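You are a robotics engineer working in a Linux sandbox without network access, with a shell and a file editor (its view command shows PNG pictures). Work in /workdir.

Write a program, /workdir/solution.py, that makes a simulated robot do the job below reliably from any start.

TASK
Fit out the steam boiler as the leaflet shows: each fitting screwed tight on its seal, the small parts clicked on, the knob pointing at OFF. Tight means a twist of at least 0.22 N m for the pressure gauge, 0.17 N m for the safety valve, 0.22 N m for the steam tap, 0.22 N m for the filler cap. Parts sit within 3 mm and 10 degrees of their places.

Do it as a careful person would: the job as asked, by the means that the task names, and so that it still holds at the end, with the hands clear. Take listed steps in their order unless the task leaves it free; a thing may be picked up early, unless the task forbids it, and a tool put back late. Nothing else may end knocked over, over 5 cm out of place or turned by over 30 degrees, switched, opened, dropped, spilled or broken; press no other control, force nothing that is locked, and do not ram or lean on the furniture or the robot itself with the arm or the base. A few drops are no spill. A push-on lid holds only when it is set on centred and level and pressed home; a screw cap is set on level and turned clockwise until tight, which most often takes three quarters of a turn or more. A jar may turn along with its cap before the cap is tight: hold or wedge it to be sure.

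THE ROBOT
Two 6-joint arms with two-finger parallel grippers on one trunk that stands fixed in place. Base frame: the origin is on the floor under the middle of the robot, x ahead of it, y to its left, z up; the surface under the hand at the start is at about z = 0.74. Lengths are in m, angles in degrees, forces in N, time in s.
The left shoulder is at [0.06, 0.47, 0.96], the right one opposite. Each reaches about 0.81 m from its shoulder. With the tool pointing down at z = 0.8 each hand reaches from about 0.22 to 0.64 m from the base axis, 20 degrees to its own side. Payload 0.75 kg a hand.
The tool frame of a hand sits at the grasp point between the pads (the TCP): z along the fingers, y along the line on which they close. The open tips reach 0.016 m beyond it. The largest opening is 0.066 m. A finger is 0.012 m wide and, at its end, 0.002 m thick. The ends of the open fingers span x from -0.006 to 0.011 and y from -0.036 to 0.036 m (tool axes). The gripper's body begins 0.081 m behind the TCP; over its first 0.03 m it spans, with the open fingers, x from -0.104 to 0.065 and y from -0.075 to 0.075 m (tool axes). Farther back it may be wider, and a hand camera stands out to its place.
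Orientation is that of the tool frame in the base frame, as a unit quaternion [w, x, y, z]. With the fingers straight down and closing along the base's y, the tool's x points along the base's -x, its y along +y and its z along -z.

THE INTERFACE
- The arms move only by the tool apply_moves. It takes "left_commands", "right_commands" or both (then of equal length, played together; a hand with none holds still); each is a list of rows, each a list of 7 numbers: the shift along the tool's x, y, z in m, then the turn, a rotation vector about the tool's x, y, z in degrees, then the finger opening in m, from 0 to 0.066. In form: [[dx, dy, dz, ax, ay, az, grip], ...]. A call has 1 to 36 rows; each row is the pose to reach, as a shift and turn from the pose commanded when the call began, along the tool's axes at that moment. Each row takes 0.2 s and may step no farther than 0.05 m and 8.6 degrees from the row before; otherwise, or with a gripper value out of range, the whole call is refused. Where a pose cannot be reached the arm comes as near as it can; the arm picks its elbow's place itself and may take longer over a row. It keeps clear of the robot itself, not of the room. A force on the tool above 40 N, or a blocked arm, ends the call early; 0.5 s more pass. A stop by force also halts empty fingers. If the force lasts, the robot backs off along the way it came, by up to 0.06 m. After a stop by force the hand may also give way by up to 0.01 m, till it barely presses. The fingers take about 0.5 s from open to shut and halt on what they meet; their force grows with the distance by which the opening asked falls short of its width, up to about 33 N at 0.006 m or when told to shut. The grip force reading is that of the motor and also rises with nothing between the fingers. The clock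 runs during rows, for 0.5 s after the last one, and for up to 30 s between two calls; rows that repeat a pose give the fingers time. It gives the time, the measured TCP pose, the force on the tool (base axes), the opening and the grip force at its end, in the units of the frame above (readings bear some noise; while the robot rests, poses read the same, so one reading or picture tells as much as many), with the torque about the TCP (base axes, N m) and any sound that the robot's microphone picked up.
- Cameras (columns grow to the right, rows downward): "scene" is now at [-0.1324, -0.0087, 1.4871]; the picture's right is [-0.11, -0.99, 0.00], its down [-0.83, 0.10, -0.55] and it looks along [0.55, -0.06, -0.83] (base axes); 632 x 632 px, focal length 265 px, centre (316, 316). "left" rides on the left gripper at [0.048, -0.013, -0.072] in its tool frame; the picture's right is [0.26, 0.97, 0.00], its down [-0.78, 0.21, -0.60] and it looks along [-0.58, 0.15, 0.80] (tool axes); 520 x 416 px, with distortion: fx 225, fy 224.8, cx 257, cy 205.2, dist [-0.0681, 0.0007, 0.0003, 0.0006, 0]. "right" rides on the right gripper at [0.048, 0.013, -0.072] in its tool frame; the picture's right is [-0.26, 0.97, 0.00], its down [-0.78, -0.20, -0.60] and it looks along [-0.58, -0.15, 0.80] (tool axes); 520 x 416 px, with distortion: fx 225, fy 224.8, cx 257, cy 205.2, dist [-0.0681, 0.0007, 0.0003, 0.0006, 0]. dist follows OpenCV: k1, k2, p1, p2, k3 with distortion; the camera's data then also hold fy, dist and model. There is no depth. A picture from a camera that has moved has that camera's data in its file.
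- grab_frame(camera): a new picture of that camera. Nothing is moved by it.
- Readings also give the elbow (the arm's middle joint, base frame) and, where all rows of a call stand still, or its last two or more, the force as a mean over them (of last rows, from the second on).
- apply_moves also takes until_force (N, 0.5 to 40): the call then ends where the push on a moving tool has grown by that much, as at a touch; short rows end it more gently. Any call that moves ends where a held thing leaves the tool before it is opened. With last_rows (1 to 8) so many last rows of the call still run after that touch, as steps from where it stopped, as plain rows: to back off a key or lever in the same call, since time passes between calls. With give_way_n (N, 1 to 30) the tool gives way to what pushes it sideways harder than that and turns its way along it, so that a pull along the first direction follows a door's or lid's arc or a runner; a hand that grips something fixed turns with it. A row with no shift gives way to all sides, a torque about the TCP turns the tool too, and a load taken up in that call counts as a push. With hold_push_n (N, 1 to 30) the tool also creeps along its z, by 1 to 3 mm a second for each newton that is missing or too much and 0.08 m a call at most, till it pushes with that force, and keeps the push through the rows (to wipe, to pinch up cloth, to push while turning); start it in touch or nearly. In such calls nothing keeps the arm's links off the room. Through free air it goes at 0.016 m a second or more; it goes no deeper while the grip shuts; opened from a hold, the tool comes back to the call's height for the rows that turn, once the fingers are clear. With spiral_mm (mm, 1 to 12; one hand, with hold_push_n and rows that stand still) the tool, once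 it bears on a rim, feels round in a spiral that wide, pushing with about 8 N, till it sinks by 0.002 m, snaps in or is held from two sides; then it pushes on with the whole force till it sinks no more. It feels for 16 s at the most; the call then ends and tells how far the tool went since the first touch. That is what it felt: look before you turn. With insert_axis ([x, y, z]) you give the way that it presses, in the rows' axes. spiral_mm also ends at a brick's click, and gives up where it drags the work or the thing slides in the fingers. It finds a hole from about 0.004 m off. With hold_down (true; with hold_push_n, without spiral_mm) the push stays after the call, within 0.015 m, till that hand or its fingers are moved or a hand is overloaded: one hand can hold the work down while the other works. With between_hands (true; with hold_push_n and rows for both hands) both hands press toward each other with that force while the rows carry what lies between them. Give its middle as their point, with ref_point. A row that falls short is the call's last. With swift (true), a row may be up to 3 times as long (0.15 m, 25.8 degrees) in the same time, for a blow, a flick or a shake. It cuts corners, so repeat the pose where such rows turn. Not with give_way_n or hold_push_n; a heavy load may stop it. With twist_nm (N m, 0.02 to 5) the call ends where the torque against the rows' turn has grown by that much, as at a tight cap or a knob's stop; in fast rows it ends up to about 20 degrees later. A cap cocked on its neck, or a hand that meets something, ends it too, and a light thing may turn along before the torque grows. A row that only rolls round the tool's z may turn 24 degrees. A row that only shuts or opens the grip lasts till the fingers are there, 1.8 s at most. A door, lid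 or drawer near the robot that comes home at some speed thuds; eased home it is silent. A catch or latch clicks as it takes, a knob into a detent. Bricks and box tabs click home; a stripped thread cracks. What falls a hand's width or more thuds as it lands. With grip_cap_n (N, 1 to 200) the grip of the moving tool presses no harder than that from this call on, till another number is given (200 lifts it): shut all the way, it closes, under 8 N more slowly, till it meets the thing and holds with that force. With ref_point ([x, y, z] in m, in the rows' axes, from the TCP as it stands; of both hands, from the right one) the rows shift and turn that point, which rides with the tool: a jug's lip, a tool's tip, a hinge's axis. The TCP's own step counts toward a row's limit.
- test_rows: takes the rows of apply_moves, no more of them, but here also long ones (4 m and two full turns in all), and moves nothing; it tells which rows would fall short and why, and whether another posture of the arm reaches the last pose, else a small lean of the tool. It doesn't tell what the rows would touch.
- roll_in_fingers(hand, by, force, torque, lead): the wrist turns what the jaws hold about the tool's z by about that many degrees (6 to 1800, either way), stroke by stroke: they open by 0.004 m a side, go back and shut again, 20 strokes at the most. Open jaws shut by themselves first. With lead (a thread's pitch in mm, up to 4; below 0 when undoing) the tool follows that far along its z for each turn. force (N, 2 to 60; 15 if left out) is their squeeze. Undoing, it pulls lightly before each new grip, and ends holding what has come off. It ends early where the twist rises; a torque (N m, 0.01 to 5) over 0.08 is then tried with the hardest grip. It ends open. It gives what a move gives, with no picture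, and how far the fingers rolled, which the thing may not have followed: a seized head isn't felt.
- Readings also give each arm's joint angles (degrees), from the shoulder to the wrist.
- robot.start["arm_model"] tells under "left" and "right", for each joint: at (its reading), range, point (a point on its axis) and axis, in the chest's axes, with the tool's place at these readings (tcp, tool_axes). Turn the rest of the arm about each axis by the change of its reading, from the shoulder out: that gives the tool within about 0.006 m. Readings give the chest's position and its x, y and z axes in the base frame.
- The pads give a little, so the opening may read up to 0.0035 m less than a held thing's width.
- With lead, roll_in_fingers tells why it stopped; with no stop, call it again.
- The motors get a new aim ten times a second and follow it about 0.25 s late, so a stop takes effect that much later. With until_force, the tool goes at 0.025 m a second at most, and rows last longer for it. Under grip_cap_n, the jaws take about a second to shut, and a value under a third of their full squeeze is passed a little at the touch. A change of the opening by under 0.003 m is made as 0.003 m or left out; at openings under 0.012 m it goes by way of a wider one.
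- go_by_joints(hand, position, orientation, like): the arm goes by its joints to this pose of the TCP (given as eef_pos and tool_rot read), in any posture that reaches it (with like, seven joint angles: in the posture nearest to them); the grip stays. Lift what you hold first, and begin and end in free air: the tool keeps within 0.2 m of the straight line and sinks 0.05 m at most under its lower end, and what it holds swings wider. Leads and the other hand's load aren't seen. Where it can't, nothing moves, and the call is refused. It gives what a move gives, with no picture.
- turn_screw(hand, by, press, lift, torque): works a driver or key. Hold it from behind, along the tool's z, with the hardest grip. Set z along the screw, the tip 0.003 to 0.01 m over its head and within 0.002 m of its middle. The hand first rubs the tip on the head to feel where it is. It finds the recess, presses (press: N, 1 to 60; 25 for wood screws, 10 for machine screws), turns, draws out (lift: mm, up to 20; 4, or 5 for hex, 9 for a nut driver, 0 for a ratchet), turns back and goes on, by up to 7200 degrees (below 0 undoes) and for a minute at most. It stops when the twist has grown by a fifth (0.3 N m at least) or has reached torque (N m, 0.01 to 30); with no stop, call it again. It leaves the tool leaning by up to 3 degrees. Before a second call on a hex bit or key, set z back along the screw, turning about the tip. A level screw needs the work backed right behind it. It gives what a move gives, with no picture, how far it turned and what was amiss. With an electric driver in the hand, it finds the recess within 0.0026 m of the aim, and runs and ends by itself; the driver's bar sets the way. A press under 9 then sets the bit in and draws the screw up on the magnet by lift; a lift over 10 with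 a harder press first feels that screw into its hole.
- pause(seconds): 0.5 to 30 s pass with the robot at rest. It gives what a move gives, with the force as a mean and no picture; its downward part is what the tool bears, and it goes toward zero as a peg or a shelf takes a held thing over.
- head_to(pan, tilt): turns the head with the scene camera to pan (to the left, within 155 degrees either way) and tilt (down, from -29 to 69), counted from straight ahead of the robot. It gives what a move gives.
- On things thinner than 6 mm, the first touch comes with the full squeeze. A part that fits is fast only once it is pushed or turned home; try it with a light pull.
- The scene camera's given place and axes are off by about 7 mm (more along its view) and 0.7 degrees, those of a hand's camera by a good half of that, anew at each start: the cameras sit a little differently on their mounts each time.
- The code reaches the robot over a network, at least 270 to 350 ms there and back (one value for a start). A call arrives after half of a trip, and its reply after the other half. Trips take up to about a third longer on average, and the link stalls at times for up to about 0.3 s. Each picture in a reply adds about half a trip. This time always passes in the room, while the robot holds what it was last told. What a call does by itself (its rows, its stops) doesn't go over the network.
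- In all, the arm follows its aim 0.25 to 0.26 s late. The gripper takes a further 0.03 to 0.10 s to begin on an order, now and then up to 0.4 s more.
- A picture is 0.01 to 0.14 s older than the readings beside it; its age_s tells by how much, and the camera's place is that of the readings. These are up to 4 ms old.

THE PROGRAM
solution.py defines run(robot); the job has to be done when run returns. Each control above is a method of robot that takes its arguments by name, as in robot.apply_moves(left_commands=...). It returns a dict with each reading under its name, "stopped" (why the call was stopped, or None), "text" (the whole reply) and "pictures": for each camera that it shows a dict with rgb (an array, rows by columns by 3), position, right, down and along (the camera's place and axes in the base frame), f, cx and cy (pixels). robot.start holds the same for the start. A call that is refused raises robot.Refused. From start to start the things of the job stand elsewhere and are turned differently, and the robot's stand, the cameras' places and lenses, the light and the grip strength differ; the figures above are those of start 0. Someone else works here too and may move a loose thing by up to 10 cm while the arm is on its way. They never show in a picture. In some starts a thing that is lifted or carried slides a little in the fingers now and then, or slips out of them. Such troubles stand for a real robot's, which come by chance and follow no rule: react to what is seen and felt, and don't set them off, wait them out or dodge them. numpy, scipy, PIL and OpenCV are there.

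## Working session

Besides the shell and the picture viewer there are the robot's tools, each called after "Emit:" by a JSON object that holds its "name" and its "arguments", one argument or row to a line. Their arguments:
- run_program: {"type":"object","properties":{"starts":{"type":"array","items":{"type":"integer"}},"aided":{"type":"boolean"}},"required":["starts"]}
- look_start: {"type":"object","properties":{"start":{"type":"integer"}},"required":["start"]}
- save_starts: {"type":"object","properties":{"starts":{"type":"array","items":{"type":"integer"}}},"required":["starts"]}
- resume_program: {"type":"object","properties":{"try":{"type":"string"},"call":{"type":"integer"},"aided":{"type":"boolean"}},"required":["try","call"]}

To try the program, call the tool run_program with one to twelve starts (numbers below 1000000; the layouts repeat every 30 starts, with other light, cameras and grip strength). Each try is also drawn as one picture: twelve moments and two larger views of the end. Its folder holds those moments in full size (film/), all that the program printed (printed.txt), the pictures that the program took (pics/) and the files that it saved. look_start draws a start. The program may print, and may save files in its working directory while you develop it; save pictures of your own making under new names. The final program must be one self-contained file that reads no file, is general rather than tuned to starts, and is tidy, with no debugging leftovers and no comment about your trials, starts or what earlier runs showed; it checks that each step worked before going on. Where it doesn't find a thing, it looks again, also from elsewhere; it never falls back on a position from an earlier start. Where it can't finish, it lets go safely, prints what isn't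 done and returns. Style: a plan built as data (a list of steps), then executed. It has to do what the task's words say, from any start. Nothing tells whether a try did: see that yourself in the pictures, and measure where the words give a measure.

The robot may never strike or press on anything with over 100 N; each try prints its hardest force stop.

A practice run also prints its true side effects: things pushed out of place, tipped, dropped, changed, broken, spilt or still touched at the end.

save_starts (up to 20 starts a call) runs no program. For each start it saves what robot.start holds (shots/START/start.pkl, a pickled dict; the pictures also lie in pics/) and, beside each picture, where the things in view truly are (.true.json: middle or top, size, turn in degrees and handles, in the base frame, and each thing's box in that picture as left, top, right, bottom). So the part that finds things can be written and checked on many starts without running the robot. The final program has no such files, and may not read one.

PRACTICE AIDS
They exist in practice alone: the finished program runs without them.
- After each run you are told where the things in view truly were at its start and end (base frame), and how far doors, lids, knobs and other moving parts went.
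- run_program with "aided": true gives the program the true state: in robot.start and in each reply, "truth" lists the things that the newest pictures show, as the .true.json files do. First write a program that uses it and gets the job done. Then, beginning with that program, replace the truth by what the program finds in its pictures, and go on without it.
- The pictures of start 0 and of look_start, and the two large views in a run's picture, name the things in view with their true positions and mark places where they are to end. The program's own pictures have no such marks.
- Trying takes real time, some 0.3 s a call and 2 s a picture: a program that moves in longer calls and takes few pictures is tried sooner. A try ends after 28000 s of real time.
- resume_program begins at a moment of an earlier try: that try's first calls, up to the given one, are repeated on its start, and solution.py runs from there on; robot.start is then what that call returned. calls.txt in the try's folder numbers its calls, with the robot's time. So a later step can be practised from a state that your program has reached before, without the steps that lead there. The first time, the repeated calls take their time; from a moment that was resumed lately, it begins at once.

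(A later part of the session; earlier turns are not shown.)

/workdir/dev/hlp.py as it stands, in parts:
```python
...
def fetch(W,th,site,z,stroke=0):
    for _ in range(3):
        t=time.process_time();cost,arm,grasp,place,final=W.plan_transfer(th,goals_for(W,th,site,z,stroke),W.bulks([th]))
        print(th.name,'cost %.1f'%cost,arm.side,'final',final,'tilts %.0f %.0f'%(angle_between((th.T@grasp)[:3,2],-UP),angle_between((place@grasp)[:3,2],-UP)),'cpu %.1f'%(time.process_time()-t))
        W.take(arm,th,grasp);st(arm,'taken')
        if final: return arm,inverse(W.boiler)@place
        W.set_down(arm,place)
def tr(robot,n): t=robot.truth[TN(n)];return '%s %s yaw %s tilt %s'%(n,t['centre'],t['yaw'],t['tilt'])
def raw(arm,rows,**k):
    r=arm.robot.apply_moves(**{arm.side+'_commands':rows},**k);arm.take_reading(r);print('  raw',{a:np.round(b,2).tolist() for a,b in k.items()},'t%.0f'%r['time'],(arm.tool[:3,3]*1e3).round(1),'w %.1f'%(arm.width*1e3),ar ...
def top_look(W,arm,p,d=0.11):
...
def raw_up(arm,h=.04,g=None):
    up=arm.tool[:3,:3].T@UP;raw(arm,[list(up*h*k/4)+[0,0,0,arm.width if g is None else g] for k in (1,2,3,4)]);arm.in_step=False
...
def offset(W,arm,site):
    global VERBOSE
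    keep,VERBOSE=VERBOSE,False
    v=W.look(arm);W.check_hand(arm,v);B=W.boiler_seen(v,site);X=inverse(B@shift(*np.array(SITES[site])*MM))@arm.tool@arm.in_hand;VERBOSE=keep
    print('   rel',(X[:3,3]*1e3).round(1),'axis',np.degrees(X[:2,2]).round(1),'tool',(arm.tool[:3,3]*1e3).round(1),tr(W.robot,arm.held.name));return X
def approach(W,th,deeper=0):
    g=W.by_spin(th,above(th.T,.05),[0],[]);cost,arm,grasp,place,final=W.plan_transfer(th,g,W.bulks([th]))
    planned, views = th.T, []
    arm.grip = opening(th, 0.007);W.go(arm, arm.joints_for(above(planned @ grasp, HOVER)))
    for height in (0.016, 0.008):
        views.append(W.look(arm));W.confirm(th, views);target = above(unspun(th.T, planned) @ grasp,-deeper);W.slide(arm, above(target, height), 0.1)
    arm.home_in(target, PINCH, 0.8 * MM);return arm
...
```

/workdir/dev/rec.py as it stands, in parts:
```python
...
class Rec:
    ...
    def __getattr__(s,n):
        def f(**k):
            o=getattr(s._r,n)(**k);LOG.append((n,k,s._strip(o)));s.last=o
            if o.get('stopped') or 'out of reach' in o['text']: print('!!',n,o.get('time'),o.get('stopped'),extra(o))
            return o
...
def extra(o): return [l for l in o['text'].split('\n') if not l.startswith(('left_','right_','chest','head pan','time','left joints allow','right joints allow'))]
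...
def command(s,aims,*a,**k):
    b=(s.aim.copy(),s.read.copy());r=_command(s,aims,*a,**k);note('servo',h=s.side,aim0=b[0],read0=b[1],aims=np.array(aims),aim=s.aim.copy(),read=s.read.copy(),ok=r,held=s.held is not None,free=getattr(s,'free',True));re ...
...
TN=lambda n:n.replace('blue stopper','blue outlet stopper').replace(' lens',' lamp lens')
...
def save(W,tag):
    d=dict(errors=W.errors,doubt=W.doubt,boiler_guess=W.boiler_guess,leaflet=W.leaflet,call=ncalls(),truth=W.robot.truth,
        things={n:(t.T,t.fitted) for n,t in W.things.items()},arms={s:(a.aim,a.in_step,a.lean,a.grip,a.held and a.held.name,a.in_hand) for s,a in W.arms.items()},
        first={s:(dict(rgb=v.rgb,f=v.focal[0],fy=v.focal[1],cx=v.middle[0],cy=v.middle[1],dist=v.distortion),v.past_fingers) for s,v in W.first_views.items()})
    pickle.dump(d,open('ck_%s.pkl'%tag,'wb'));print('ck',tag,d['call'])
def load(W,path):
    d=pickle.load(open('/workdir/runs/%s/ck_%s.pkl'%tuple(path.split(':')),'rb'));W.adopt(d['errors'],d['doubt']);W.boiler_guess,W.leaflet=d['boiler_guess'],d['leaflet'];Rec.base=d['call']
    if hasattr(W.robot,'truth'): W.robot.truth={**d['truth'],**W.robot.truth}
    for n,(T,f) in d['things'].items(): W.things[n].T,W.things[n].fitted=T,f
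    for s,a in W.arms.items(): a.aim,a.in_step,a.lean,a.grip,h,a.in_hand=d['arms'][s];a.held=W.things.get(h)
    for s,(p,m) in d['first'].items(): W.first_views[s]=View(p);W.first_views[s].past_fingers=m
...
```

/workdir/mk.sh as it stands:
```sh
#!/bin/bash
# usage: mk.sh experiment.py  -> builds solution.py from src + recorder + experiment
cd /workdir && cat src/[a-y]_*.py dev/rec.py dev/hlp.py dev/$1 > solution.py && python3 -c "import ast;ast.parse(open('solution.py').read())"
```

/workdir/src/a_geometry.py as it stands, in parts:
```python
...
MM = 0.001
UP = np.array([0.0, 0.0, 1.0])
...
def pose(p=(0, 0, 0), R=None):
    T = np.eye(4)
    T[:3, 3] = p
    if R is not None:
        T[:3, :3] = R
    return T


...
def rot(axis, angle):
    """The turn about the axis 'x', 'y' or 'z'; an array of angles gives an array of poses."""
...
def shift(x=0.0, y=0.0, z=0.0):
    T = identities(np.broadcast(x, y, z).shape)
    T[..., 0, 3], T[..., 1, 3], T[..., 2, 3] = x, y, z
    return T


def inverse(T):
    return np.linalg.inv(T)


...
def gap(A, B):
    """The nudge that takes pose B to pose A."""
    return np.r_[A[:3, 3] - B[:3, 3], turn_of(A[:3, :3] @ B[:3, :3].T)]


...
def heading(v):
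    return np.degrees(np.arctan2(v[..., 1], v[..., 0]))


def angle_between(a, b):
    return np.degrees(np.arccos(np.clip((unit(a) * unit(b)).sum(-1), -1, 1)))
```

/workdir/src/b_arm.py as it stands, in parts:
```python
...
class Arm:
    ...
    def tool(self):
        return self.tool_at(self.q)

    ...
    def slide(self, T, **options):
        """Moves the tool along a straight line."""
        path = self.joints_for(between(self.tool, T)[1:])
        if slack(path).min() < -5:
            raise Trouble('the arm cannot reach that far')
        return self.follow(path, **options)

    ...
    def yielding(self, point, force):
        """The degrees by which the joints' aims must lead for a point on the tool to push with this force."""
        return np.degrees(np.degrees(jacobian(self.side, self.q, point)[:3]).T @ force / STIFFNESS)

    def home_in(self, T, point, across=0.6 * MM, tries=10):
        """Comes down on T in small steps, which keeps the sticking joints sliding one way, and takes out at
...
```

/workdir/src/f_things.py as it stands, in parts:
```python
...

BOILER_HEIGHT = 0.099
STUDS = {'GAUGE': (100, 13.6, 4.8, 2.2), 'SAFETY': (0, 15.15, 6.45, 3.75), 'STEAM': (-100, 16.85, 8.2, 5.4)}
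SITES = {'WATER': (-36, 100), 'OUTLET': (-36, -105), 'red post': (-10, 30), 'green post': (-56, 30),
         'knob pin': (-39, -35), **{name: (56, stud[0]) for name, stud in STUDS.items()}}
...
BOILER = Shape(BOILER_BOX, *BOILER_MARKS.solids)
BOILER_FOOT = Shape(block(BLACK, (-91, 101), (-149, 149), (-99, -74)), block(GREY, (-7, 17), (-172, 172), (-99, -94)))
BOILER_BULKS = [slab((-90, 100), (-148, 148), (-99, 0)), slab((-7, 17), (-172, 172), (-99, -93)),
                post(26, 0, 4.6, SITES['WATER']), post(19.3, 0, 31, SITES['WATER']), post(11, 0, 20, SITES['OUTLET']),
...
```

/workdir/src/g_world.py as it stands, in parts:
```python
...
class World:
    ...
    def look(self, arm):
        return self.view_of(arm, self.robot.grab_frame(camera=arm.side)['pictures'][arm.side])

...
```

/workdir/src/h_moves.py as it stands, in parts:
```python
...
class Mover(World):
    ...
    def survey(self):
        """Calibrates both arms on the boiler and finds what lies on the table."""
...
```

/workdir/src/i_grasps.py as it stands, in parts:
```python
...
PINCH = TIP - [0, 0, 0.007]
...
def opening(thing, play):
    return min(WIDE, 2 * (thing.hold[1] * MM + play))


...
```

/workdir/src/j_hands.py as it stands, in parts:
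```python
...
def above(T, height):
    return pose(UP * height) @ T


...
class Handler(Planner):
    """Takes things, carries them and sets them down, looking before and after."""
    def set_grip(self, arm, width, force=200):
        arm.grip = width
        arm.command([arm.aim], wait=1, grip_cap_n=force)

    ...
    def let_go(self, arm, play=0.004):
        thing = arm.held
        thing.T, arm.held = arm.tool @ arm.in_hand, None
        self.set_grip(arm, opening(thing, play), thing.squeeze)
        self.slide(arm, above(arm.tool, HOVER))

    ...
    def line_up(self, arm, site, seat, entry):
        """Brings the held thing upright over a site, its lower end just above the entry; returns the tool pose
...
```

Emit:
{"name": "resume_program", "arguments": {
  "try": "033_start0",
  "call": 79,
  "aided": true
}}

```text
start 0: the program ran to its end; ended at 176 s after 1 calls; force stops 0; side effects: none; picture: runs/040_start0/film.png
truly, at the start (base frame, m): blue seal middle [0.454, 0.379, 0.764], turned -118.0 degrees; red seal middle [0.421, 0.317, 0.764], turned -118.0 degrees; green seal middle [0.52, 0.344, 0.764], turned -118.0 degrees; black seal middle [0.487, 0.282, 0.764], turned -118.0 degrees; strainer middle [0.291, 0.23, 0.759], turned 105.0 degrees; pressure gauge middle [0.568, -0.437, 0.762], turned 49.0 degrees; safety valve middle [0.642, -0.297, 0.753], turned 118.0 degrees; steam tap middle [0.306, -0.402, 0.751], turned 27.0 degrees; filler cap middle [0.57, -0.311, 0.773], turned 96.0 degrees; red handwheel middle [0.374, -0.261, 0.748], turned -95.0 degrees; green lamp lens middle [0.317, -0.006, 0.748], turned -40.0 degrees; heat knob middle [0.69, -0.181, 0.75], turned -176.0 degrees; blue outlet stopper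 middle [0.388, -0.465, 0.75], turned -123.0 degrees; stopper stand middle [0.305, -0.205, 0.75], turned -90.0 degrees; seal board middle [0.473, 0.329, 0.754], turned -118.0 degrees
truly, at the end (base frame, m): blue seal middle [0.449, 0.367, 0.764], turned -116.0 degrees; red seal middle [0.418, 0.304, 0.764], turned -125.0 degrees; green seal middle [0.515, 0.334, 0.764], turned -119.0 degrees; black seal middle [0.501, 0.275, 0.764], turned -114.0 degrees; strainer middle [0.291, 0.23, 0.759], turned 105.0 degrees; pressure gauge middle [0.568, -0.437, 0.762], turned 49.0 degrees; safety valve middle [0.642, -0.297, 0.753], turned 118.0 degrees; steam tap middle [0.306, -0.402, 0.751], turned 27.0 degrees; filler cap middle [0.57, -0.311, 0.773], turned 96.0 degrees; red handwheel middle [0.374, -0.261, 0.748], turned -95.0 degrees; green lamp lens middle [0.317, -0.006, 0.748], turned -40.0 degrees; heat knob middle [0.69, -0.181, 0.75], turned -176.0 degrees; blue outlet stopper middle [0.388, -0.465, 0.75], turned -123.0 degrees; seal board middle [0.468, 0.317, 0.754], turned -117.0 degrees; leaflet middle [0.787, 0.07, 0.873], turned -85.0 degrees; stopper stand middle [0.305, -0.205, 0.75], turned -90.0 degrees
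33 2 t175.8   up -3.2 w 33.3 g 0.0 ring [0.501, 0.275, 0.764] tilt 29
```

```bash
cd /workdir && cat > dev/e13.py <<'E'
def main(robot):
    global VERBOSE
    VERBOSE=False
    W=Handler(robot);load(W,'013_start0:survey')
    def S(n): t=robot.truth[n];return '[%.1f %.1f z%d t%d]'%((arm.tool[2,3]-z0)*1e3,arm.width*1e3,t['centre'][2]*1e3-764+.5,t['tilt'])
    for n,w,cap in (('black seal',46,2),('green seal',25.3,6)):
      th=W.things[n]
      for k in range(6):
        arm=approach(W,th,.004);W.set_grip(arm,w*MM,cap);T=arm.tool;z0=T[2,3];s='%s z0 %.1f '%(n[:5],z0*1e3)+S(n)
        ok=arm.slide(above(T,.010),pace=1,wait=3);s+=S(n)+' '*ok
        if not ok: arm.command([arm.aim],wait=2);s+=S(n)
        arm.slide(above(T,.035),pace=.12);s+=S(n)
        if robot.truth[n]['centre'][2]>.78:
            W.look(arm);arm.home_in(above(T,.012),PINCH,tries=14);s+=' OK '+S(n)
        W.set_grip(arm,opening(th,.006));arm.slide(above(T,.04));print(s,S(n),robot.truth['seal board']['centre'])
        if robot.truth[n]['tilt']>3 or robot.truth[n]['centre'][2]!=.764: break
E
./mk.sh e13.py; sed -i "s/            if o.get('stopped') or 'out of reach' in o\['text'\]: print('!!',n,o.get('time'),o.get('stopped'),extra(o))/            if o.get('stopped') or 'out of reach' in o['text']: print('!!',ncalls(),(o.get('stopped') or str(extra(o)))[:90])/" dev/rec.py; ./mk.sh e13.py
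```

```text
(no output)
```

Emit:
{"name": "resume_program", "arguments": {
  "try": "013_start0",
  "call": 52,
  "aided": true
}}

```text
start 0: the program ran to its end; ended at 402 s after 200 calls; force stops 0; side effects: none; picture: runs/041_start0/film.png
truly, at the start (base frame, m): blue seal middle [0.454, 0.379, 0.764], turned -118.0 degrees; red seal middle [0.421, 0.317, 0.764], turned -118.0 degrees; green seal middle [0.52, 0.344, 0.764], turned -118.0 degrees; black seal middle [0.487, 0.282, 0.764], turned -118.0 degrees; strainer middle [0.291, 0.23, 0.759], turned 105.0 degrees; pressure gauge middle [0.568, -0.437, 0.762], turned 49.0 degrees; safety valve middle [0.642, -0.297, 0.753], turned 118.0 degrees; steam tap middle [0.306, -0.402, 0.751], turned 27.0 degrees; filler cap middle [0.57, -0.311, 0.773], turned 96.0 degrees; red handwheel middle [0.374, -0.261, 0.748], turned -95.0 degrees; green lamp lens middle [0.317, -0.006, 0.748], turned -40.0 degrees; heat knob middle [0.69, -0.181, 0.75], turned -176.0 degrees; blue outlet stopper middle [0.388, -0.465, 0.75], turned -123.0 degrees; stopper stand middle [0.305, -0.205, 0.75], turned -90.0 degrees; seal board middle [0.473, 0.329, 0.754], turned -118.0 degrees
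truly, at the end (base frame, m): blue seal middle [0.441, 0.383, 0.764], turned -117.0 degrees; red seal middle [0.409, 0.321, 0.764], turned -117.0 degrees; green seal middle [0.509, 0.348, 0.767], turned -134.0 degrees; black seal middle [0.484, 0.285, 0.764], turned -115.0 degrees; strainer middle [0.291, 0.23, 0.759], turned 105.0 degrees; pressure gauge middle [0.568, -0.437, 0.762], turned 49.0 degrees; safety valve middle [0.642, -0.297, 0.753], turned 118.0 degrees; steam tap middle [0.306, -0.402, 0.751], turned 27.0 degrees; filler cap middle [0.57, -0.311, 0.773], turned 96.0 degrees; red handwheel middle [0.374, -0.261, 0.748], turned -95.0 degrees; green lamp lens middle [0.317, -0.006, 0.748], turned -40.0 degrees; heat knob middle [0.69, -0.181, 0.75], turned -176.0 degrees; blue outlet stopper middle [0.388, -0.465, 0.75], turned -123.0 degrees; seal board middle [0.46, 0.334, 0.754], turned -117.0 degrees; stopper stand middle [0.305, -0.205, 0.75], turned -90.0 degrees; leaflet middle [0.787, 0.07, 0.873], turned -85.0 degrees
!! 66 stopped in row 4 (left hand): the held thing left the tool; the commanded pose is now the 
black z0 764.6 [0.0 48.3 z0 t0][6.8 44.4 z11 t16][6.8 44.4 z10 t16][25.1 44.4 z26 t13] OK [17.1 45.8 z0 t30] [16.2 63.7 z0 t30] [0.467, 0.331, 0.754]
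!! 98 stopped in row 4 (left hand): the held thing left the tool; the commanded pose is now the 
!! 100 stopped in row 7 (left hand): the held thing left the tool; the commanded pose is now the 
green z0 765.9 [0.0 27.6 z0 t0][8.5 26.2 z0 t0][8.5 28.3 z0 t0][25.4 25.9 z0 t0] [27.8 42.0 z0 t0] [0.465, 0.332, 0.754]
!! 117 stopped in row 4 (left hand): the held thing left the tool; the commanded pose is now the 
green z0 764.1 [0.0 26.9 z0 t0][9.1 25.9 z4 t17] [22.7 24.8 z0 t0] [28.3 42.0 z0 t0] [0.465, 0.332, 0.754]
!! 131 stopped in row 4 (left hand): the held thing left the tool; the commanded pose is now the 
green z0 764.5 [0.0 27.6 z0 t0][9.4 25.5 z8 t0][9.4 25.2 z8 t0][25.4 25.2 z24 t1] OK [10.9 25.2 z10 t0] [24.1 42.3 z0 t0] [0.463, 0.333, 0.754]
!! 162 stopped in row 4 (left hand): the held thing left the tool; the commanded pose is now the 
green z0 765.6 [0.0 26.9 z0 t0][8.1 24.8 z8 t0][8.2 24.5 z8 t0][22.7 24.5 z23 t1] OK [9.0 24.5 z9 t0] [24.3 41.6 z0 t0] [0.463, 0.333, 0.754]
green z0 763.7 [0.0 27.6 z0 t1][9.3 25.5 z8 t0] [36.9 25.5 z35 t1] OK [12.8 25.5 z11 t0] [23.6 41.6 z0 t0] [0.461, 0.333, 0.754]
!! 233 stopped in row 4 (left hand): the held thing left the tool; the commanded pose is now the 
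green z0 765.3 [0.0 26.6 z0 t0][9.3 24.8 z9 t0][9.3 24.8 z9 t0][25.8 24.8 z26 t1] OK [9.8 24.8 z10 t0] [24.9 42.0 z3 t18] [0.46, 0.334, 0.754]
```

```bash
cd /workdir && sed -i 's/^BOILER_HEIGHT = 0.099/BOILER_HEIGHT = 0.100/; s/(-99, -74)/(-100, -74)/; s/(-172, 172), (-99, -94)/(-172, 172), (-100, -94)/; s/(-148, 148), (-99, 0)/(-148, 148), (-100, 0)/; s/(-172, 172), (-99, -93)/(-172, 172), (-100, -93)/' src/f_things.py && cat > dev/e13.py <<'E'
def main(robot):
    global VERBOSE
    VERBOSE=False
    W=Handler(robot);W.survey();save(W,'survey')
    def S(n): t=robot.truth[n];return '[%.1f %.1f z%d t%d]'%((arm.tool[2,3]-z0)*1e3,arm.width*1e3,t['centre'][2]*1e3-764+.5,t['tilt'])
    for n,w,cap in (('green seal',25.3,5),('black seal',46,2)):
      th=W.things[n]
      for k in range(5):
        arm=approach(W,th,.004);W.set_grip(arm,w*MM,cap);T=arm.tool;z0=T[2,3];s='%s l%.0f z %.1f '%(n[:2],angle_between(T[:3,2],-UP),z0*1e3)+S(n)
        ok=arm.slide(above(T,.015),pace=1,wait=3);s+=S(n)+' '*ok
        arm.slide(above(T,.035),pace=.12);s+=S(n)
        if robot.truth[n]['centre'][2]>.78:
            W.look(arm);T1=arm.tool;t=robot.truth[n];s+=' OK'
            arm.home_in(above(T,.0355-(t['centre'][2]-.7725)-.0355+T1[2,3]-z0),PINCH,tries=14)
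        W.set_grip(arm,opening(th,.006));arm.slide(above(T,.04));print(s,S(n)[-8:])
        if robot.truth[n]['tilt']>3 or robot.truth[n]['centre'][2]!=.764: break
E
sed -i "s/if o.get('stopped') or 'out of reach' in o\['text'\]: print/if o.get('stopped') and 'left the tool' not in o['stopped'] or 'out of reach' in o['text']: print/" dev/rec.py; ./mk.sh e13.py
```

```text
(no output)
```

Emit:
{"name": "run_program", "arguments": {
  "starts": [1,2,3,6],
  "aided": true
}}

```text
start 1: the program ran to its end; ended at 317 s after 160 calls; force stops 0; side effects: none; picture: runs/042_start1/film.png
truly, at the start (base frame, m): blue seal middle [0.507, 0.446, 0.764], turned -89.0 degrees; red seal middle [0.509, 0.376, 0.764], turned -89.0 degrees; green seal middle [0.582, 0.448, 0.764], turned -89.0 degrees; black seal middle [0.584, 0.378, 0.764], turned -89.0 degrees; strainer middle [0.413, 0.493, 0.759], turned 38.0 degrees; pressure gauge middle [0.33, -0.059, 0.762], turned 100.0 degrees; safety valve middle [0.553, -0.322, 0.762], turned -156.0 degrees; filler cap middle [0.459, -0.173, 0.763], turned 165.0 degrees; red handwheel middle [0.369, 0.024, 0.748], turned -173.0 degrees; red lamp lens middle [0.399, 0.274, 0.748], turned -76.0 degrees; green lamp lens middle [0.341, 0.134, 0.748], turned -123.0 degrees; heat knob middle [0.592, -0.402, 0.75], turned -164.0 degrees; blue outlet stopper middle [0.361, -0.346, 0.75], turned -136.0 degrees; stopper stand middle [0.355, -0.155, 0.75], turned -90.0 degrees
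truly, at the end (base frame, m): blue seal middle [0.505, 0.447, 0.764], turned -88.0 degrees; red seal middle [0.508, 0.377, 0.764], turned -88.0 degrees; green seal middle [0.576, 0.451, 0.767], turned -88.0 degrees; black seal middle [0.59, 0.385, 0.764], turned -82.0 degrees; strainer middle [0.413, 0.493, 0.759], turned 38.0 degrees; pressure gauge middle [0.33, -0.059, 0.762], turned 100.0 degrees; safety valve middle [0.553, -0.322, 0.762], turned -156.0 degrees; filler cap middle [0.459, -0.173, 0.763], turned 165.0 degrees; red handwheel middle [0.369, 0.024, 0.748], turned -173.0 degrees; red lamp lens middle [0.399, 0.274, 0.748], turned -76.0 degrees; green lamp lens middle [0.341, 0.134, 0.748], turned -123.0 degrees; heat knob middle [0.592, -0.402, 0.75], turned -164.0 degrees; blue outlet stopper middle [0.361, -0.346, 0.75], turned -136.0 degrees; seal board middle [0.547, 0.414, 0.754], turned -88.0 degrees; leaflet middle [0.8, 0.084, 0.873], turned -85.0 degrees; stopper stand middle [0.355, -0.155, 0.75], turned -90.0 degrees
ck survey 48
gr l0 z 768.6 [0.0 27.6 z0 t0][12.3 22.9 z0 t0][19.3 25.9 z0 t0] 9 z0 t0]
gr l0 z 766.7 [0.0 29.0 z0 t0][14.9 24.7 z6 t1][21.0 24.7 z12 t1]  z3 t22]
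bl l7 z 766.3 [0.0 50.7 z0 t0][14.9 47.1 z0 t0][20.6 47.1 z0 t0] 0 z0 t0]
bl l0 z 766.1 [0.0 50.7 z0 t0][15.3 44.9 z0 t0][21.7 44.9 z0 t0] 8 z0 t0]
bl l1 z 765.0 [0.0 50.2 z0 t0][15.6 45.0 z0 t0][19.8 45.0 z0 t0] 0 z0 t0]
bl l0 z 768.4 [0.0 49.8 z0 t0][14.6 44.7 z0 t0][20.3 44.7 z0 t0] 7 z0 t0]
bl l0 z 765.8 [0.0 49.7 z0 t0][17.7 44.3 z1 t26][16.3 44.3 z0 t29]  z0 t29]

start 2: the program ran to its end; ended at 321 s after 165 calls; force stops 0; side effects: none; picture: runs/042_start2/film.png
truly, at the start (base frame, m): blue seal middle [0.54, 0.315, 0.764], turned -68.0 degrees; red seal middle [0.566, 0.25, 0.764], turned -68.0 degrees; green seal middle [0.61, 0.343, 0.764], turned -68.0 degrees; black seal middle [0.636, 0.278, 0.764], turned -68.0 degrees; strainer middle [0.333, 0.272, 0.759], turned -127.0 degrees; pressure gauge middle [0.337, -0.143, 0.762], turned 113.0 degrees; safety valve middle [0.58, -0.449, 0.763], turned -31.0 degrees; steam tap middle [0.666, -0.078, 0.751], turned -86.0 degrees; filler cap middle [0.606, -0.383, 0.773], turned -116.0 degrees; red handwheel middle [0.528, -0.553, 0.748], turned -112.0 degrees; red lamp lens middle [0.327, 0.062, 0.748], turned -59.0 degrees; green lamp lens middle [0.562, 0.145, 0.748], turned 55.0 degrees; heat knob middle [0.336, -0.434, 0.75], turned 135.0 degrees; blue outlet stopper middle [0.421, -0.275, 0.75], turned 83.0 degrees; stopper stand middle [0.355, -0.255, 0.75], turned -90.0 degrees; fitting board middle [0.577, -0.393, 0.75], turned -90.0 degrees
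truly, at the end (base frame, m): blue seal middle [0.531, 0.317, 0.764], turned -67.0 degrees; red seal middle [0.558, 0.252, 0.764], turned -67.0 degrees; green seal middle [0.607, 0.348, 0.763], turned -72.0 degrees; black seal middle [0.628, 0.278, 0.767], turned -61.0 degrees; strainer middle [0.333, 0.272, 0.759], turned -127.0 degrees; pressure gauge middle [0.337, -0.143, 0.762], turned 113.0 degrees; safety valve middle [0.58, -0.449, 0.763], turned -31.0 degrees; steam tap middle [0.666, -0.078, 0.751], turned -86.0 degrees; filler cap middle [0.606, -0.383, 0.773], turned -116.0 degrees; red handwheel middle [0.528, -0.553, 0.748], turned -112.0 degrees; red lamp lens middle [0.327, 0.062, 0.748], turned -59.0 degrees; green lamp lens middle [0.562, 0.145, 0.748], turned 55.0 degrees; heat knob middle [0.336, -0.434, 0.75], turned 135.0 degrees; blue outlet stopper middle [0.421, -0.275, 0.75], turned 83.0 degrees; seal board middle [0.581, 0.3, 0.754], turned -67.0 degrees; leaflet middle [0.828, 0.015, 0.873], turned -93.0 degrees
ck survey 51
gr l8 z 766.9 [0.0 26.4 z0 t0][10.4 24.4 z9 t5][21.0 24.4 z20 t7] OK  z0 t54]
bl l14 z 768.3 [0.0 49.6 z0 t0][12.2 47.3 z4 t2] [28.2 44.7 z0 t0] 5 z0 t0]
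bl l15 z 768.3 [0.0 49.6 z0 t0][13.8 49.0 z0 t0][17.5 49.6 z4 t0] 5 z0 t0]
bl l14 z 768.1 [0.0 49.6 z0 t0][12.9 44.7 z5 t1][23.8 44.7 z12 t4] 5 z0 t0]
bl l14 z 768.4 [0.0 49.6 z0 t0][16.6 44.7 z0 t0][17.8 44.7 z0 t0] 8 z0 t0]
bl l14 z 768.2 [0.0 49.6 z0 t0][12.6 49.6 z3 t6] [31.7 44.1 z3 t10]  z3 t10]

start 3: the program ran to its end; ended at 225 s after 100 calls; force stops 0; side effects: none; picture: runs/042_start3/film.png
truly, at the start (base frame, m): blue seal middle [0.525, 0.285, 0.764], turned -96.0 degrees; red seal middle [0.518, 0.215, 0.764], turned -96.0 degrees; green seal middle [0.6, 0.277, 0.764], turned -96.0 degrees; black seal middle [0.593, 0.207, 0.764], turned -96.0 degrees; strainer middle [0.365, 0.199, 0.759], turned -171.0 degrees; pressure gauge middle [0.68, -0.437, 0.762], turned -82.0 degrees; safety valve middle [0.655, -0.26, 0.753], turned 134.0 degrees; steam tap middle [0.36, -0.508, 0.751], turned -130.0 degrees; filler cap middle [0.564, -0.52, 0.763], turned -152.0 degrees; red handwheel middle [0.466, -0.489, 0.748], turned -86.0 degrees; red lamp lens middle [0.48, 0.364, 0.748], turned 23.0 degrees; green lamp lens middle [0.403, 0.263, 0.748], turned -41.0 degrees; heat knob middle [0.363, -0.137, 0.75], turned -179.0 degrees; blue outlet stopper middle [0.347, 0.147, 0.75], turned 113.0 degrees; stopper stand middle [0.355, -0.255, 0.75], turned -90.0 degrees; fitting board middle [0.537, -0.354, 0.75], turned -99.0 degrees
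truly, at the end (base frame, m): blue seal middle [0.518, 0.286, 0.764], turned -94.0 degrees; red seal middle [0.513, 0.216, 0.764], turned -94.0 degrees; green seal middle [0.621, 0.264, 0.752], turned -146.0 degrees; black seal middle [0.588, 0.211, 0.764], turned -94.0 degrees; strainer middle [0.365, 0.199, 0.759], turned -171.0 degrees; pressure gauge middle [0.68, -0.437, 0.762], turned -82.0 degrees; safety valve middle [0.655, -0.26, 0.753], turned 134.0 degrees; steam tap middle [0.36, -0.508, 0.751], turned -130.0 degrees; filler cap middle [0.564, -0.52, 0.763], turned -152.0 degrees; red handwheel middle [0.466, -0.489, 0.748], turned -86.0 degrees; red lamp lens middle [0.48, 0.364, 0.748], turned 23.0 degrees; green lamp lens middle [0.403, 0.263, 0.748], turned -41.0 degrees; heat knob middle [0.363, -0.137, 0.75], turned -179.0 degrees; blue outlet stopper middle [0.347, 0.147, 0.75], turned 113.0 degrees; seal board middle [0.556, 0.248, 0.754], turned -94.0 degrees; leaflet middle [0.835, 0.044, 0.873], turned -86.0 degrees
ck survey 50
gr l8 z 766.3 [0.0 27.9 z0 t0][11.3 26.4 z6 t8][16.7 23.6 z11 t10] 8 z0 t0]
gr l8 z 766.1 [0.0 27.3 z0 t1][8.3 25.4 z8 t5][17.2 25.4 z17 t5] OK 11 t180]
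Traceback (most recent call last):
  File "solution.py", line 1501, in run
    try: main(Rec(robot))
         ~~~~^^^^^^^^^^^^
  File "solution.py", line 1583, in main
    arm=approach(W,th,.004);W.set_grip(arm,w*MM,cap);T=arm.tool;z0=T[2,3];s='%s l%.0f z %.1f '%(n[:2],angle_between(T[:3,2],-UP),z0*1e3)+S(n)
  File "solution.py", line 1572, in approach
    views.append(W.look(arm));W.confirm(th, views);target = above(unspun(th.T, planned) @ grasp,-deeper);W.slide(arm, above(target, height), 0.1)
                              ~~~~~~~~~^^^^^^^^^^^
  File "solution.py", line 1398, in confirm
    raise Trouble(f'the {thing.name} is not where it was')
<run_path>.Trouble: the black seal is not where it was

start 6: the program ran to its end; ended at 295 s after 153 calls; force stops 0; side effects: none; picture: runs/042_start6/film.png
truly, at the start (base frame, m): blue seal middle [0.369, 0.36, 0.764], turned -82.0 degrees; red seal middle [0.379, 0.291, 0.764], turned -82.0 degrees; green seal middle [0.444, 0.371, 0.764], turned -82.0 degrees; black seal middle [0.453, 0.301, 0.764], turned -82.0 degrees; strainer middle [0.544, 0.359, 0.759], turned 143.0 degrees; pressure gauge middle [0.355, -0.367, 0.762], turned 95.0 degrees; safety valve middle [0.306, -0.061, 0.753], turned -47.0 degrees; steam tap middle [0.54, -0.257, 0.751], turned -2.0 degrees; filler cap middle [0.491, -0.14, 0.765], turned -169.0 degrees; red handwheel middle [0.359, -0.097, 0.748], turned -2.0 degrees; green lamp lens middle [0.337, 0.102, 0.748], turned 2.0 degrees; heat knob middle [0.454, -0.316, 0.75], turned -66.0 degrees; blue outlet stopper middle [0.436, -0.208, 0.75], turned -48.0 degrees; stopper stand middle [0.355, -0.155, 0.75], turned -90.0 degrees; seal board middle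 [0.414, 0.331, 0.754], turned -82.0 degrees; fitting board middle [0.635, -0.299, 0.75], turned -116.0 degrees
truly, at the end (base frame, m): blue seal middle [0.363, 0.36, 0.764], turned -80.0 degrees; red seal middle [0.375, 0.291, 0.764], turned -80.0 degrees; green seal middle [0.437, 0.372, 0.764], turned -71.0 degrees; black seal middle [0.442, 0.306, 0.765], turned -81.0 degrees; pressure gauge middle [0.355, -0.367, 0.762], turned 95.0 degrees; safety valve middle [0.306, -0.061, 0.753], turned -47.0 degrees; steam tap middle [0.54, -0.257, 0.751], turned -2.0 degrees; filler cap middle [0.491, -0.14, 0.765], turned -169.0 degrees; red handwheel middle [0.359, -0.097, 0.748], turned -2.0 degrees; green lamp lens middle [0.337, 0.102, 0.748], turned 2.0 degrees; heat knob middle [0.454, -0.316, 0.75], turned -66.0 degrees; blue outlet stopper middle [0.436, -0.208, 0.75], turned -48.0 degrees; seal board middle [0.408, 0.332, 0.754], turned -80.0 degrees; stopper stand middle [0.355, -0.155, 0.75], turned -90.0 degrees
ck survey 46
gr l0 z 768.6 [0.0 27.6 z0 t0][16.5 26.1 z0 t0][26.2 26.1 z0 t0] 0 z0 t0]
gr l0 z 768.6 [0.0 28.2 z0 t0][16.6 25.5 z0 t0][28.1 25.5 z0 t0] 6 z0 t0]
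gr l0 z 766.5 [0.0 26.4 z0 t0][14.8 24.9 z13 t1][27.8 24.9 z26 t1] OK 0 z0 t0]
gr l1 z 769.4 [0.0 27.9 z0 t0][14.5 25.2 z2 t11][28.2 25.2 z0 t0] 3 z0 t0]
gr l1 z 766.6 [0.0 26.4 z0 t0][16.5 22.8 z0 t0] [34.7 25.8 z0 t0] 0 z0 t0]
bl l0 z 766.8 [0.0 48.6 z0 t0][18.2 46.2 z10 t4][27.5 45.9 z1 t22]  z1 t24]
```

```bash
cd /workdir && cat > dev/e13.py <<'E'
def main(robot):
    global VERBOSE
    VERBOSE=False
    W=Handler(robot);load(W,'013_start0:survey')
    def S(n): t=robot.truth[n];return '[%.1f %.1f g%.0f z%d t%d]'%((arm.tool[2,3]-z0)*1e3,arm.width*1e3,arm.squeeze,t['centre'][2]*1e3-764+.5,t['tilt'])
    for n,ws in (('green seal',(28.8,28.3,27.8)),('black seal',(50,49.5,49))):
      th=W.things[n]
      for w in ws:
        arm=approach(W,th,.005);W.set_grip(arm,(w+4)*MM);W.set_grip(arm,w*MM);T=arm.tool;z0=T[2,3];s='%s %.1f z %.1f '%(n[:2],w,z0*1e3)+S(n)
        for h in (3,6,9,12,16,30): arm.slide(above(T,h*MM),pace=.08);s+=S(n)
        if robot.truth[n]['centre'][2]>.775:
            W.look(arm);T1=arm.tool;t=robot.truth[n];s+=' OK'
            arm.slide(above(T,.15),pace=.5) and arm.slide(pose([-.1,0,.15])@T,pace=.5) and arm.slide(above(T,.05),pace=.5);s+=S(n)
            arm.home_in(above(T,T1[2,3]-z0-(t['centre'][2]-.771)),PINCH,tries=20)
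        W.set_grip(arm,opening(th,.006));arm.slide(above(T,.04));print(s,S(n)[-8:])
        if robot.truth[n]['tilt']>3 or robot.truth[n]['centre'][2]!=.764: break
E
./mk.sh e13.py
```

```text
(no output)
```

Emit:
{"name": "resume_program", "arguments": {
  "try": "013_start0",
  "call": 52,
  "aided": true
}}

```text
start 0: the program ran to its end; ended at 440 s after 215 calls; force stops 0; side effects: none; picture: runs/043_start0/film.png
truly, at the start (base frame, m): blue seal middle [0.454, 0.379, 0.764], turned -118.0 degrees; red seal middle [0.421, 0.317, 0.764], turned -118.0 degrees; green seal middle [0.52, 0.344, 0.764], turned -118.0 degrees; black seal middle [0.487, 0.282, 0.764], turned -118.0 degrees; strainer middle [0.291, 0.23, 0.759], turned 105.0 degrees; pressure gauge middle [0.568, -0.437, 0.762], turned 49.0 degrees; safety valve middle [0.642, -0.297, 0.753], turned 118.0 degrees; steam tap middle [0.306, -0.402, 0.751], turned 27.0 degrees; filler cap middle [0.57, -0.311, 0.773], turned 96.0 degrees; red handwheel middle [0.374, -0.261, 0.748], turned -95.0 degrees; green lamp lens middle [0.317, -0.006, 0.748], turned -40.0 degrees; heat knob middle [0.69, -0.181, 0.75], turned -176.0 degrees; blue outlet stopper middle [0.388, -0.465, 0.75], turned -123.0 degrees; stopper stand middle [0.305, -0.205, 0.75], turned -90.0 degrees; seal board middle [0.473, 0.329, 0.754], turned -118.0 degrees
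truly, at the end (base frame, m): blue seal middle [0.454, 0.379, 0.764], turned -119.0 degrees; red seal middle [0.421, 0.318, 0.764], turned -119.0 degrees; black seal middle [0.486, 0.281, 0.764], turned -119.0 degrees; strainer middle [0.291, 0.23, 0.759], turned 105.0 degrees; pressure gauge middle [0.568, -0.437, 0.762], turned 49.0 degrees; safety valve middle [0.642, -0.297, 0.753], turned 118.0 degrees; steam tap middle [0.306, -0.402, 0.751], turned 27.0 degrees; filler cap middle [0.57, -0.311, 0.773], turned 96.0 degrees; red handwheel middle [0.374, -0.261, 0.748], turned -95.0 degrees; green lamp lens middle [0.317, -0.006, 0.748], turned -40.0 degrees; heat knob middle [0.69, -0.181, 0.75], turned -176.0 degrees; blue outlet stopper middle [0.388, -0.465, 0.75], turned -123.0 degrees; seal board middle [0.473, 0.329, 0.754], turned -119.0 degrees; leaflet middle [0.787, 0.07, 0.873], turned -85.0 degrees; stopper stand middle [0.305, -0.205, 0.75], turned -90.0 degrees; fitting board middle [0.5, -0.305, 0.75], turned -90.0 degrees
gr 28.8 z 765.2 [0.0 29.0 g0 z0 t0][0.2 29.0 g0 z0 t0][7.9 29.0 g0 z0 t0][8.9 29.0 g0 z0 t0][11.9 29.0 g0 z0 t0][15.0 29.0 g0 z0 t0][29.4 29.0 g0 z0 t0] 0 z0 t0]
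gr 28.3 z 763.7 [0.0 28.0 g0 z0 t0][0.8 28.0 g0 z0 t0][6.9 28.0 g0 z5 t4][8.2 28.0 g0 z7 t4][13.0 28.0 g0 z11 t4][17.3 28.0 g1 z16 t4][29.7 28.0 g0 z28 t4] OK[52.2 28.0 g0 z51 t4] 0 z0 t0]
gr 27.8 z 763.7 [0.0 28.3 g0 z0 t0][0.0 28.3 g0 z0 t0][8.3 28.3 g0 z1 t0][8.8 28.3 g0 z0 t0][12.0 28.3 g0 z0 t0][16.6 28.3 g0 z0 t0][29.8 28.3 g0 z0 t0] 0 z0 t0]
bl 50.0 z 763.9 [0.0 50.0 g0 z0 t0][0.7 50.4 g0 z0 t0][6.4 50.4 g1 z2 t5][8.6 50.4 g1 z4 t5][10.8 50.4 g0 z7 t5][16.4 50.4 g1 z12 t5][30.4 50.4 g1 z26 t5] OK[51.4 50.4 g0 z47 t5] 0 z0 t0]
bl 49.5 z 764.2 [0.0 49.7 g0 z0 t0][0.0 49.3 g1 z0 t0][5.8 49.3 g0 z6 t1][9.3 49.3 g1 z9 t1][11.6 49.3 g1 z12 t1][16.9 49.3 g1 z17 t1][29.0 49.3 g1 z29 t1] OK[51.2 49.3 g1 z51 t1] 0 z0 t0]
bl 49.0 z 764.7 [0.0 49.3 g3 z0 t0][1.7 49.3 g3 z2 t0][6.3 48.6 g0 z5 t1][6.3 48.6 g0 z5 t1][6.9 48.6 g0 z6 t1][12.2 48.6 g0 z11 t1][31.8 48.6 g1 z31 t1] OK[57.1 48.6 g1 z56 t1] 0 z0 t0]
```

```bash
cd /workdir && cat >> dev/hlp.py <<'E'
def push(W,arm,n,forces,look=False):
    base=arm.aim.copy();p=arm.in_hand[:3,3];T0=arm.tool@arm.in_hand
    for f in forces:
        ok=arm.command([base+arm.yielding(p,-UP*f)],pace=.1);t=W.robot.truth[TN(n)]
        print('   push',f,(gap(arm.tool@arm.in_hand,T0)*[1e3,1e3,1e3,1,1,1]).round(1),'F',arm.force.round(0),t['centre'],t['tilt'],[l for l in extra(arm.reply) if l.strip()][:2])
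        if not ok: break
    return base
E
cat > dev/e13.py <<'E'
def main(robot):
    W=Handler(robot);load(W,'013_start0:survey');W.boiler_guess=above(W.boiler_guess,.001)
    n='green lens';th=W.things[n];arm,seat=fetch(W,th,'green post',0.5)
    seated=W.line_up(arm,'green post',seat,9.6*MM);offset(W,arm,'green post');save(W,'lens')
    base=push(W,arm,n,(2,5,8,12,16,22,28));offset(W,arm,'green post');arm.command([base],pace=.2);W.let_go(arm);W.look(arm);print(tr(robot,n))
    n='strainer';th=W.things[n];top_look(W,W.arms['left'],th.centre,.12);arm,seat=fetch(W,th,'WATER',9)
    seated=W.line_up(arm,'WATER',seat,32*MM);offset(W,arm,'WATER');save(W,'strainer')
    arm.home_in(seated,arm.in_hand[:3,3],tries=14);offset(W,arm,'WATER');W.let_go(arm);W.look(arm);print(tr(robot,n))
E
./mk.sh e13.py
```

```text
(no output)
```

Emit:
{"name": "resume_program", "arguments": {
  "try": "013_start0",
  "call": 52,
  "aided": true
}}

```text
start 0: the program ran to its end; ended at 205 s after 46 calls; force stops 1, the hardest at 41 N; side effects: seal board is still touched; picture: runs/044_start0/film.png
truly, at the start (base frame, m): blue seal middle [0.454, 0.379, 0.764], turned -118.0 degrees; red seal middle [0.421, 0.317, 0.764], turned -118.0 degrees; green seal middle [0.52, 0.344, 0.764], turned -118.0 degrees; black seal middle [0.487, 0.282, 0.764], turned -118.0 degrees; strainer middle [0.291, 0.23, 0.759], turned 105.0 degrees; pressure gauge middle [0.568, -0.437, 0.762], turned 49.0 degrees; safety valve middle [0.642, -0.297, 0.753], turned 118.0 degrees; steam tap middle [0.306, -0.402, 0.751], turned 27.0 degrees; filler cap middle [0.57, -0.311, 0.773], turned 96.0 degrees; red handwheel middle [0.374, -0.261, 0.748], turned -95.0 degrees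; green lamp lens middle [0.317, -0.006, 0.748], turned -40.0 degrees; heat knob middle [0.69, -0.181, 0.75], turned -176.0 degrees; blue outlet stopper middle [0.388, -0.465, 0.75], turned -123.0 degrees; stopper stand middle [0.305, -0.205, 0.75], turned -90.0 degrees; seal board middle [0.473, 0.329, 0.754], turned -118.0 degrees
truly, at the end (base frame, m): red seal middle [0.422, 0.325, 0.764], turned -120.0 degrees; strainer middle [0.291, 0.23, 0.759], turned 105.0 degrees; pressure gauge middle [0.568, -0.437, 0.762], turned 49.0 degrees; safety valve middle [0.642, -0.297, 0.753], turned 118.0 degrees; steam tap middle [0.306, -0.402, 0.751], turned 27.0 degrees; filler cap middle [0.57, -0.311, 0.773], turned 96.0 degrees; red handwheel middle [0.374, -0.261, 0.748], turned -95.0 degrees; heat knob middle [0.69, -0.181, 0.75], turned -176.0 degrees; blue outlet stopper middle [0.388, -0.465, 0.75], turned -123.0 degrees; seal board middle [0.474, 0.335, 0.754], turned -121.0 degrees; stopper stand middle [0.305, -0.205, 0.75], turned -90.0 degrees; fitting board middle [0.5, -0.305, 0.75], turned -90.0 degrees
rm 0.55 green lens d=[-0.   0.7 -0.9  0.1 -0.  -0.2] tilt 0.1 (0)
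 #2 confirm 0.46 green lens d=[ 0.3  0.2 -1.   0.1  0.   2.3] tilt 0.1 (0)
 #3 hand 0.32 green lens d=[-0.4  0.1  0.2  0.7  0.6  0.2] tilt 2.0 (1)
  taken t160 w 18.9 g 9.6 F [-1.  2. -9.] []
 #4 hand 0.40 green lens d=[ 0.1  0.1 -0.1  0.1 -0.4  0.4] tilt 0.6 (1)
 #5 boiler 0.59 [-1.6 -0.  -0.3  0.2  0.2  0.1]
 #6 hand 0.38 green lens d=[ 0.2 -0.1 -0.2  0.3  0.3  0.5] tilt 0.7 (1)
 #7 boiler 0.60 [-1.7  0.5 -1.   0.2  0.2 -0. ]
   rel [ 0.2 -0.3 12.5] axis [-0.4  0.1] tool [380.4  34.7 869.8] green lens [0.382, 0.035, 0.863] yaw -49.0 tilt 1
ck lens 83
   push 2 [-1.4 -0.  -1.9  0.1  0.5  0.1] F [-1. -0.  3.] [0.38, 0.035, 0.861] 1 []
   push 5 [-2.2  0.7 -4.4  0.4  0.8  0. ] F [0. 0. 3.] [0.38, 0.036, 0.858] 1 []
   push 8 [-2.5  1.4 -5.5  0.5  0.9  0. ] F [-1.  1.  6.] [0.379, 0.036, 0.858] 1 []
   push 12 [-3.2  1.8 -8.9  0.7  1.1  0. ] F [ 6. -9. 12.] [0.378, 0.037, 0.856] 18 []
   push 16 [ -3.3   1.9 -10.1   0.7   1.1   0. ] F [  7. -12.  11.] [0.378, 0.037, 0.855] 23 []
   push 22 [ -5.6   2.6 -14.5   1.3   1.6  -0.1] F [ 1. -2. 13.] [0.375, 0.038, 0.853] 40 []
   push 28 [ -5.6   2.6 -14.6   1.3   1.4  -0.1] F [ 6. -9. 15.] [0.375, 0.038, 0.853] 40 []
   rel [-6.3  3.4 -0.1] axis [ 0.5 -0.9] tool [375.2  36.9 855.1] green lens [0.375, 0.038, 0.853] yaw -47.0 tilt 40
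green lens [0.201, -0.04, 0.056] yaw -168.0 tilt 86
top look tilt 0
strainer cost inf left final True tilts 135 135 cpu 1.8
!! 98 stopped in row 13 (left hand): the force on the tool passed its limit at 41 N (the reading
Traceback (most recent call last):
  File "solution.py", line 1501, in run
    try: main(Rec(robot))
         ~~~~^^^^^^^^^^^^
  File "solution.py", line 1587, in main
    n='strainer';th=W.things[n];top_look(W,W.arms['left'],th.centre,.12);arm,seat=fetch(W,th,'WATER',9)
                                                                                  ~~~~~^^^^^^^^^^^^^^^^
  File "solution.py", line 1543, in fetch
    W.take(arm,th,grasp);st(arm,'taken')
    ~~~~~~^^^^^^^^^^^^^^
  File "solution.py", line 1404, in take
    self.go(arm, arm.joints_for(above(planned @ grasp, HOVER)))
    ~~~~~~~^^^^^^^^^^^^^^^^^^^^^^^^^^^^^^^^^^^^^^^^^^^^^^^^^^^^
  File "solution.py", line 1222, in go
    self.travel(arm, q, bulks)
    ~~~~~~~~~~~^^^^^^^^^^^^^^^
  File "solution.py", line 1235, in travel
    raise Trouble(f'the {arm.side} arm was stopped on its way')
<run_path>.Trouble: the left arm was stopped on its way
```

```bash
cd /workdir && sed -i "s/        print(th.name,'cost %.1f'%cost/        assert np.isfinite(cost),'no plan'\n        print(th.name,'cost %.1f'%cost/" dev/hlp.py && cat > dev/e13.py <<'E'
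def main(robot):
    global VERBOSE
    VERBOSE=False
    W=Handler(robot);load(W,'044_start0:lens');n='green lens';th=W.things[n];arm=W.arms['left' if W.arms['left'].held else 'right'];site='green post'
    W.set_grip(arm,0,200);seat=inverse(W.boiler)@arm.tool@arm.in_hand;seat=shift(*np.array(SITES[site])*MM,0.0005)@rot('z',heading(seat[:2,0]))
    for off in ((0,0),(1.5,0),(0,-2),(-2,1)):
        seated=W.line_up(arm,site,shift(*np.array(off)*MM)@seat,9.6*MM);offset(W,arm,site)
        down=(arm.tool[:3,:3].T@-UP).tolist();raw(arm,[[0]*7]*5,hold_push_n=15,spiral_mm=4,insert_axis=down);X=offset(W,arm,site)
        raw_up(arm,.05,0);print(tr(robot,n),arm.width)
        if arm.width<.015 or robot.truth[TN(n)]['tilt']>15: break
E
./mk.sh e13.py
```

```text
(no output)
```

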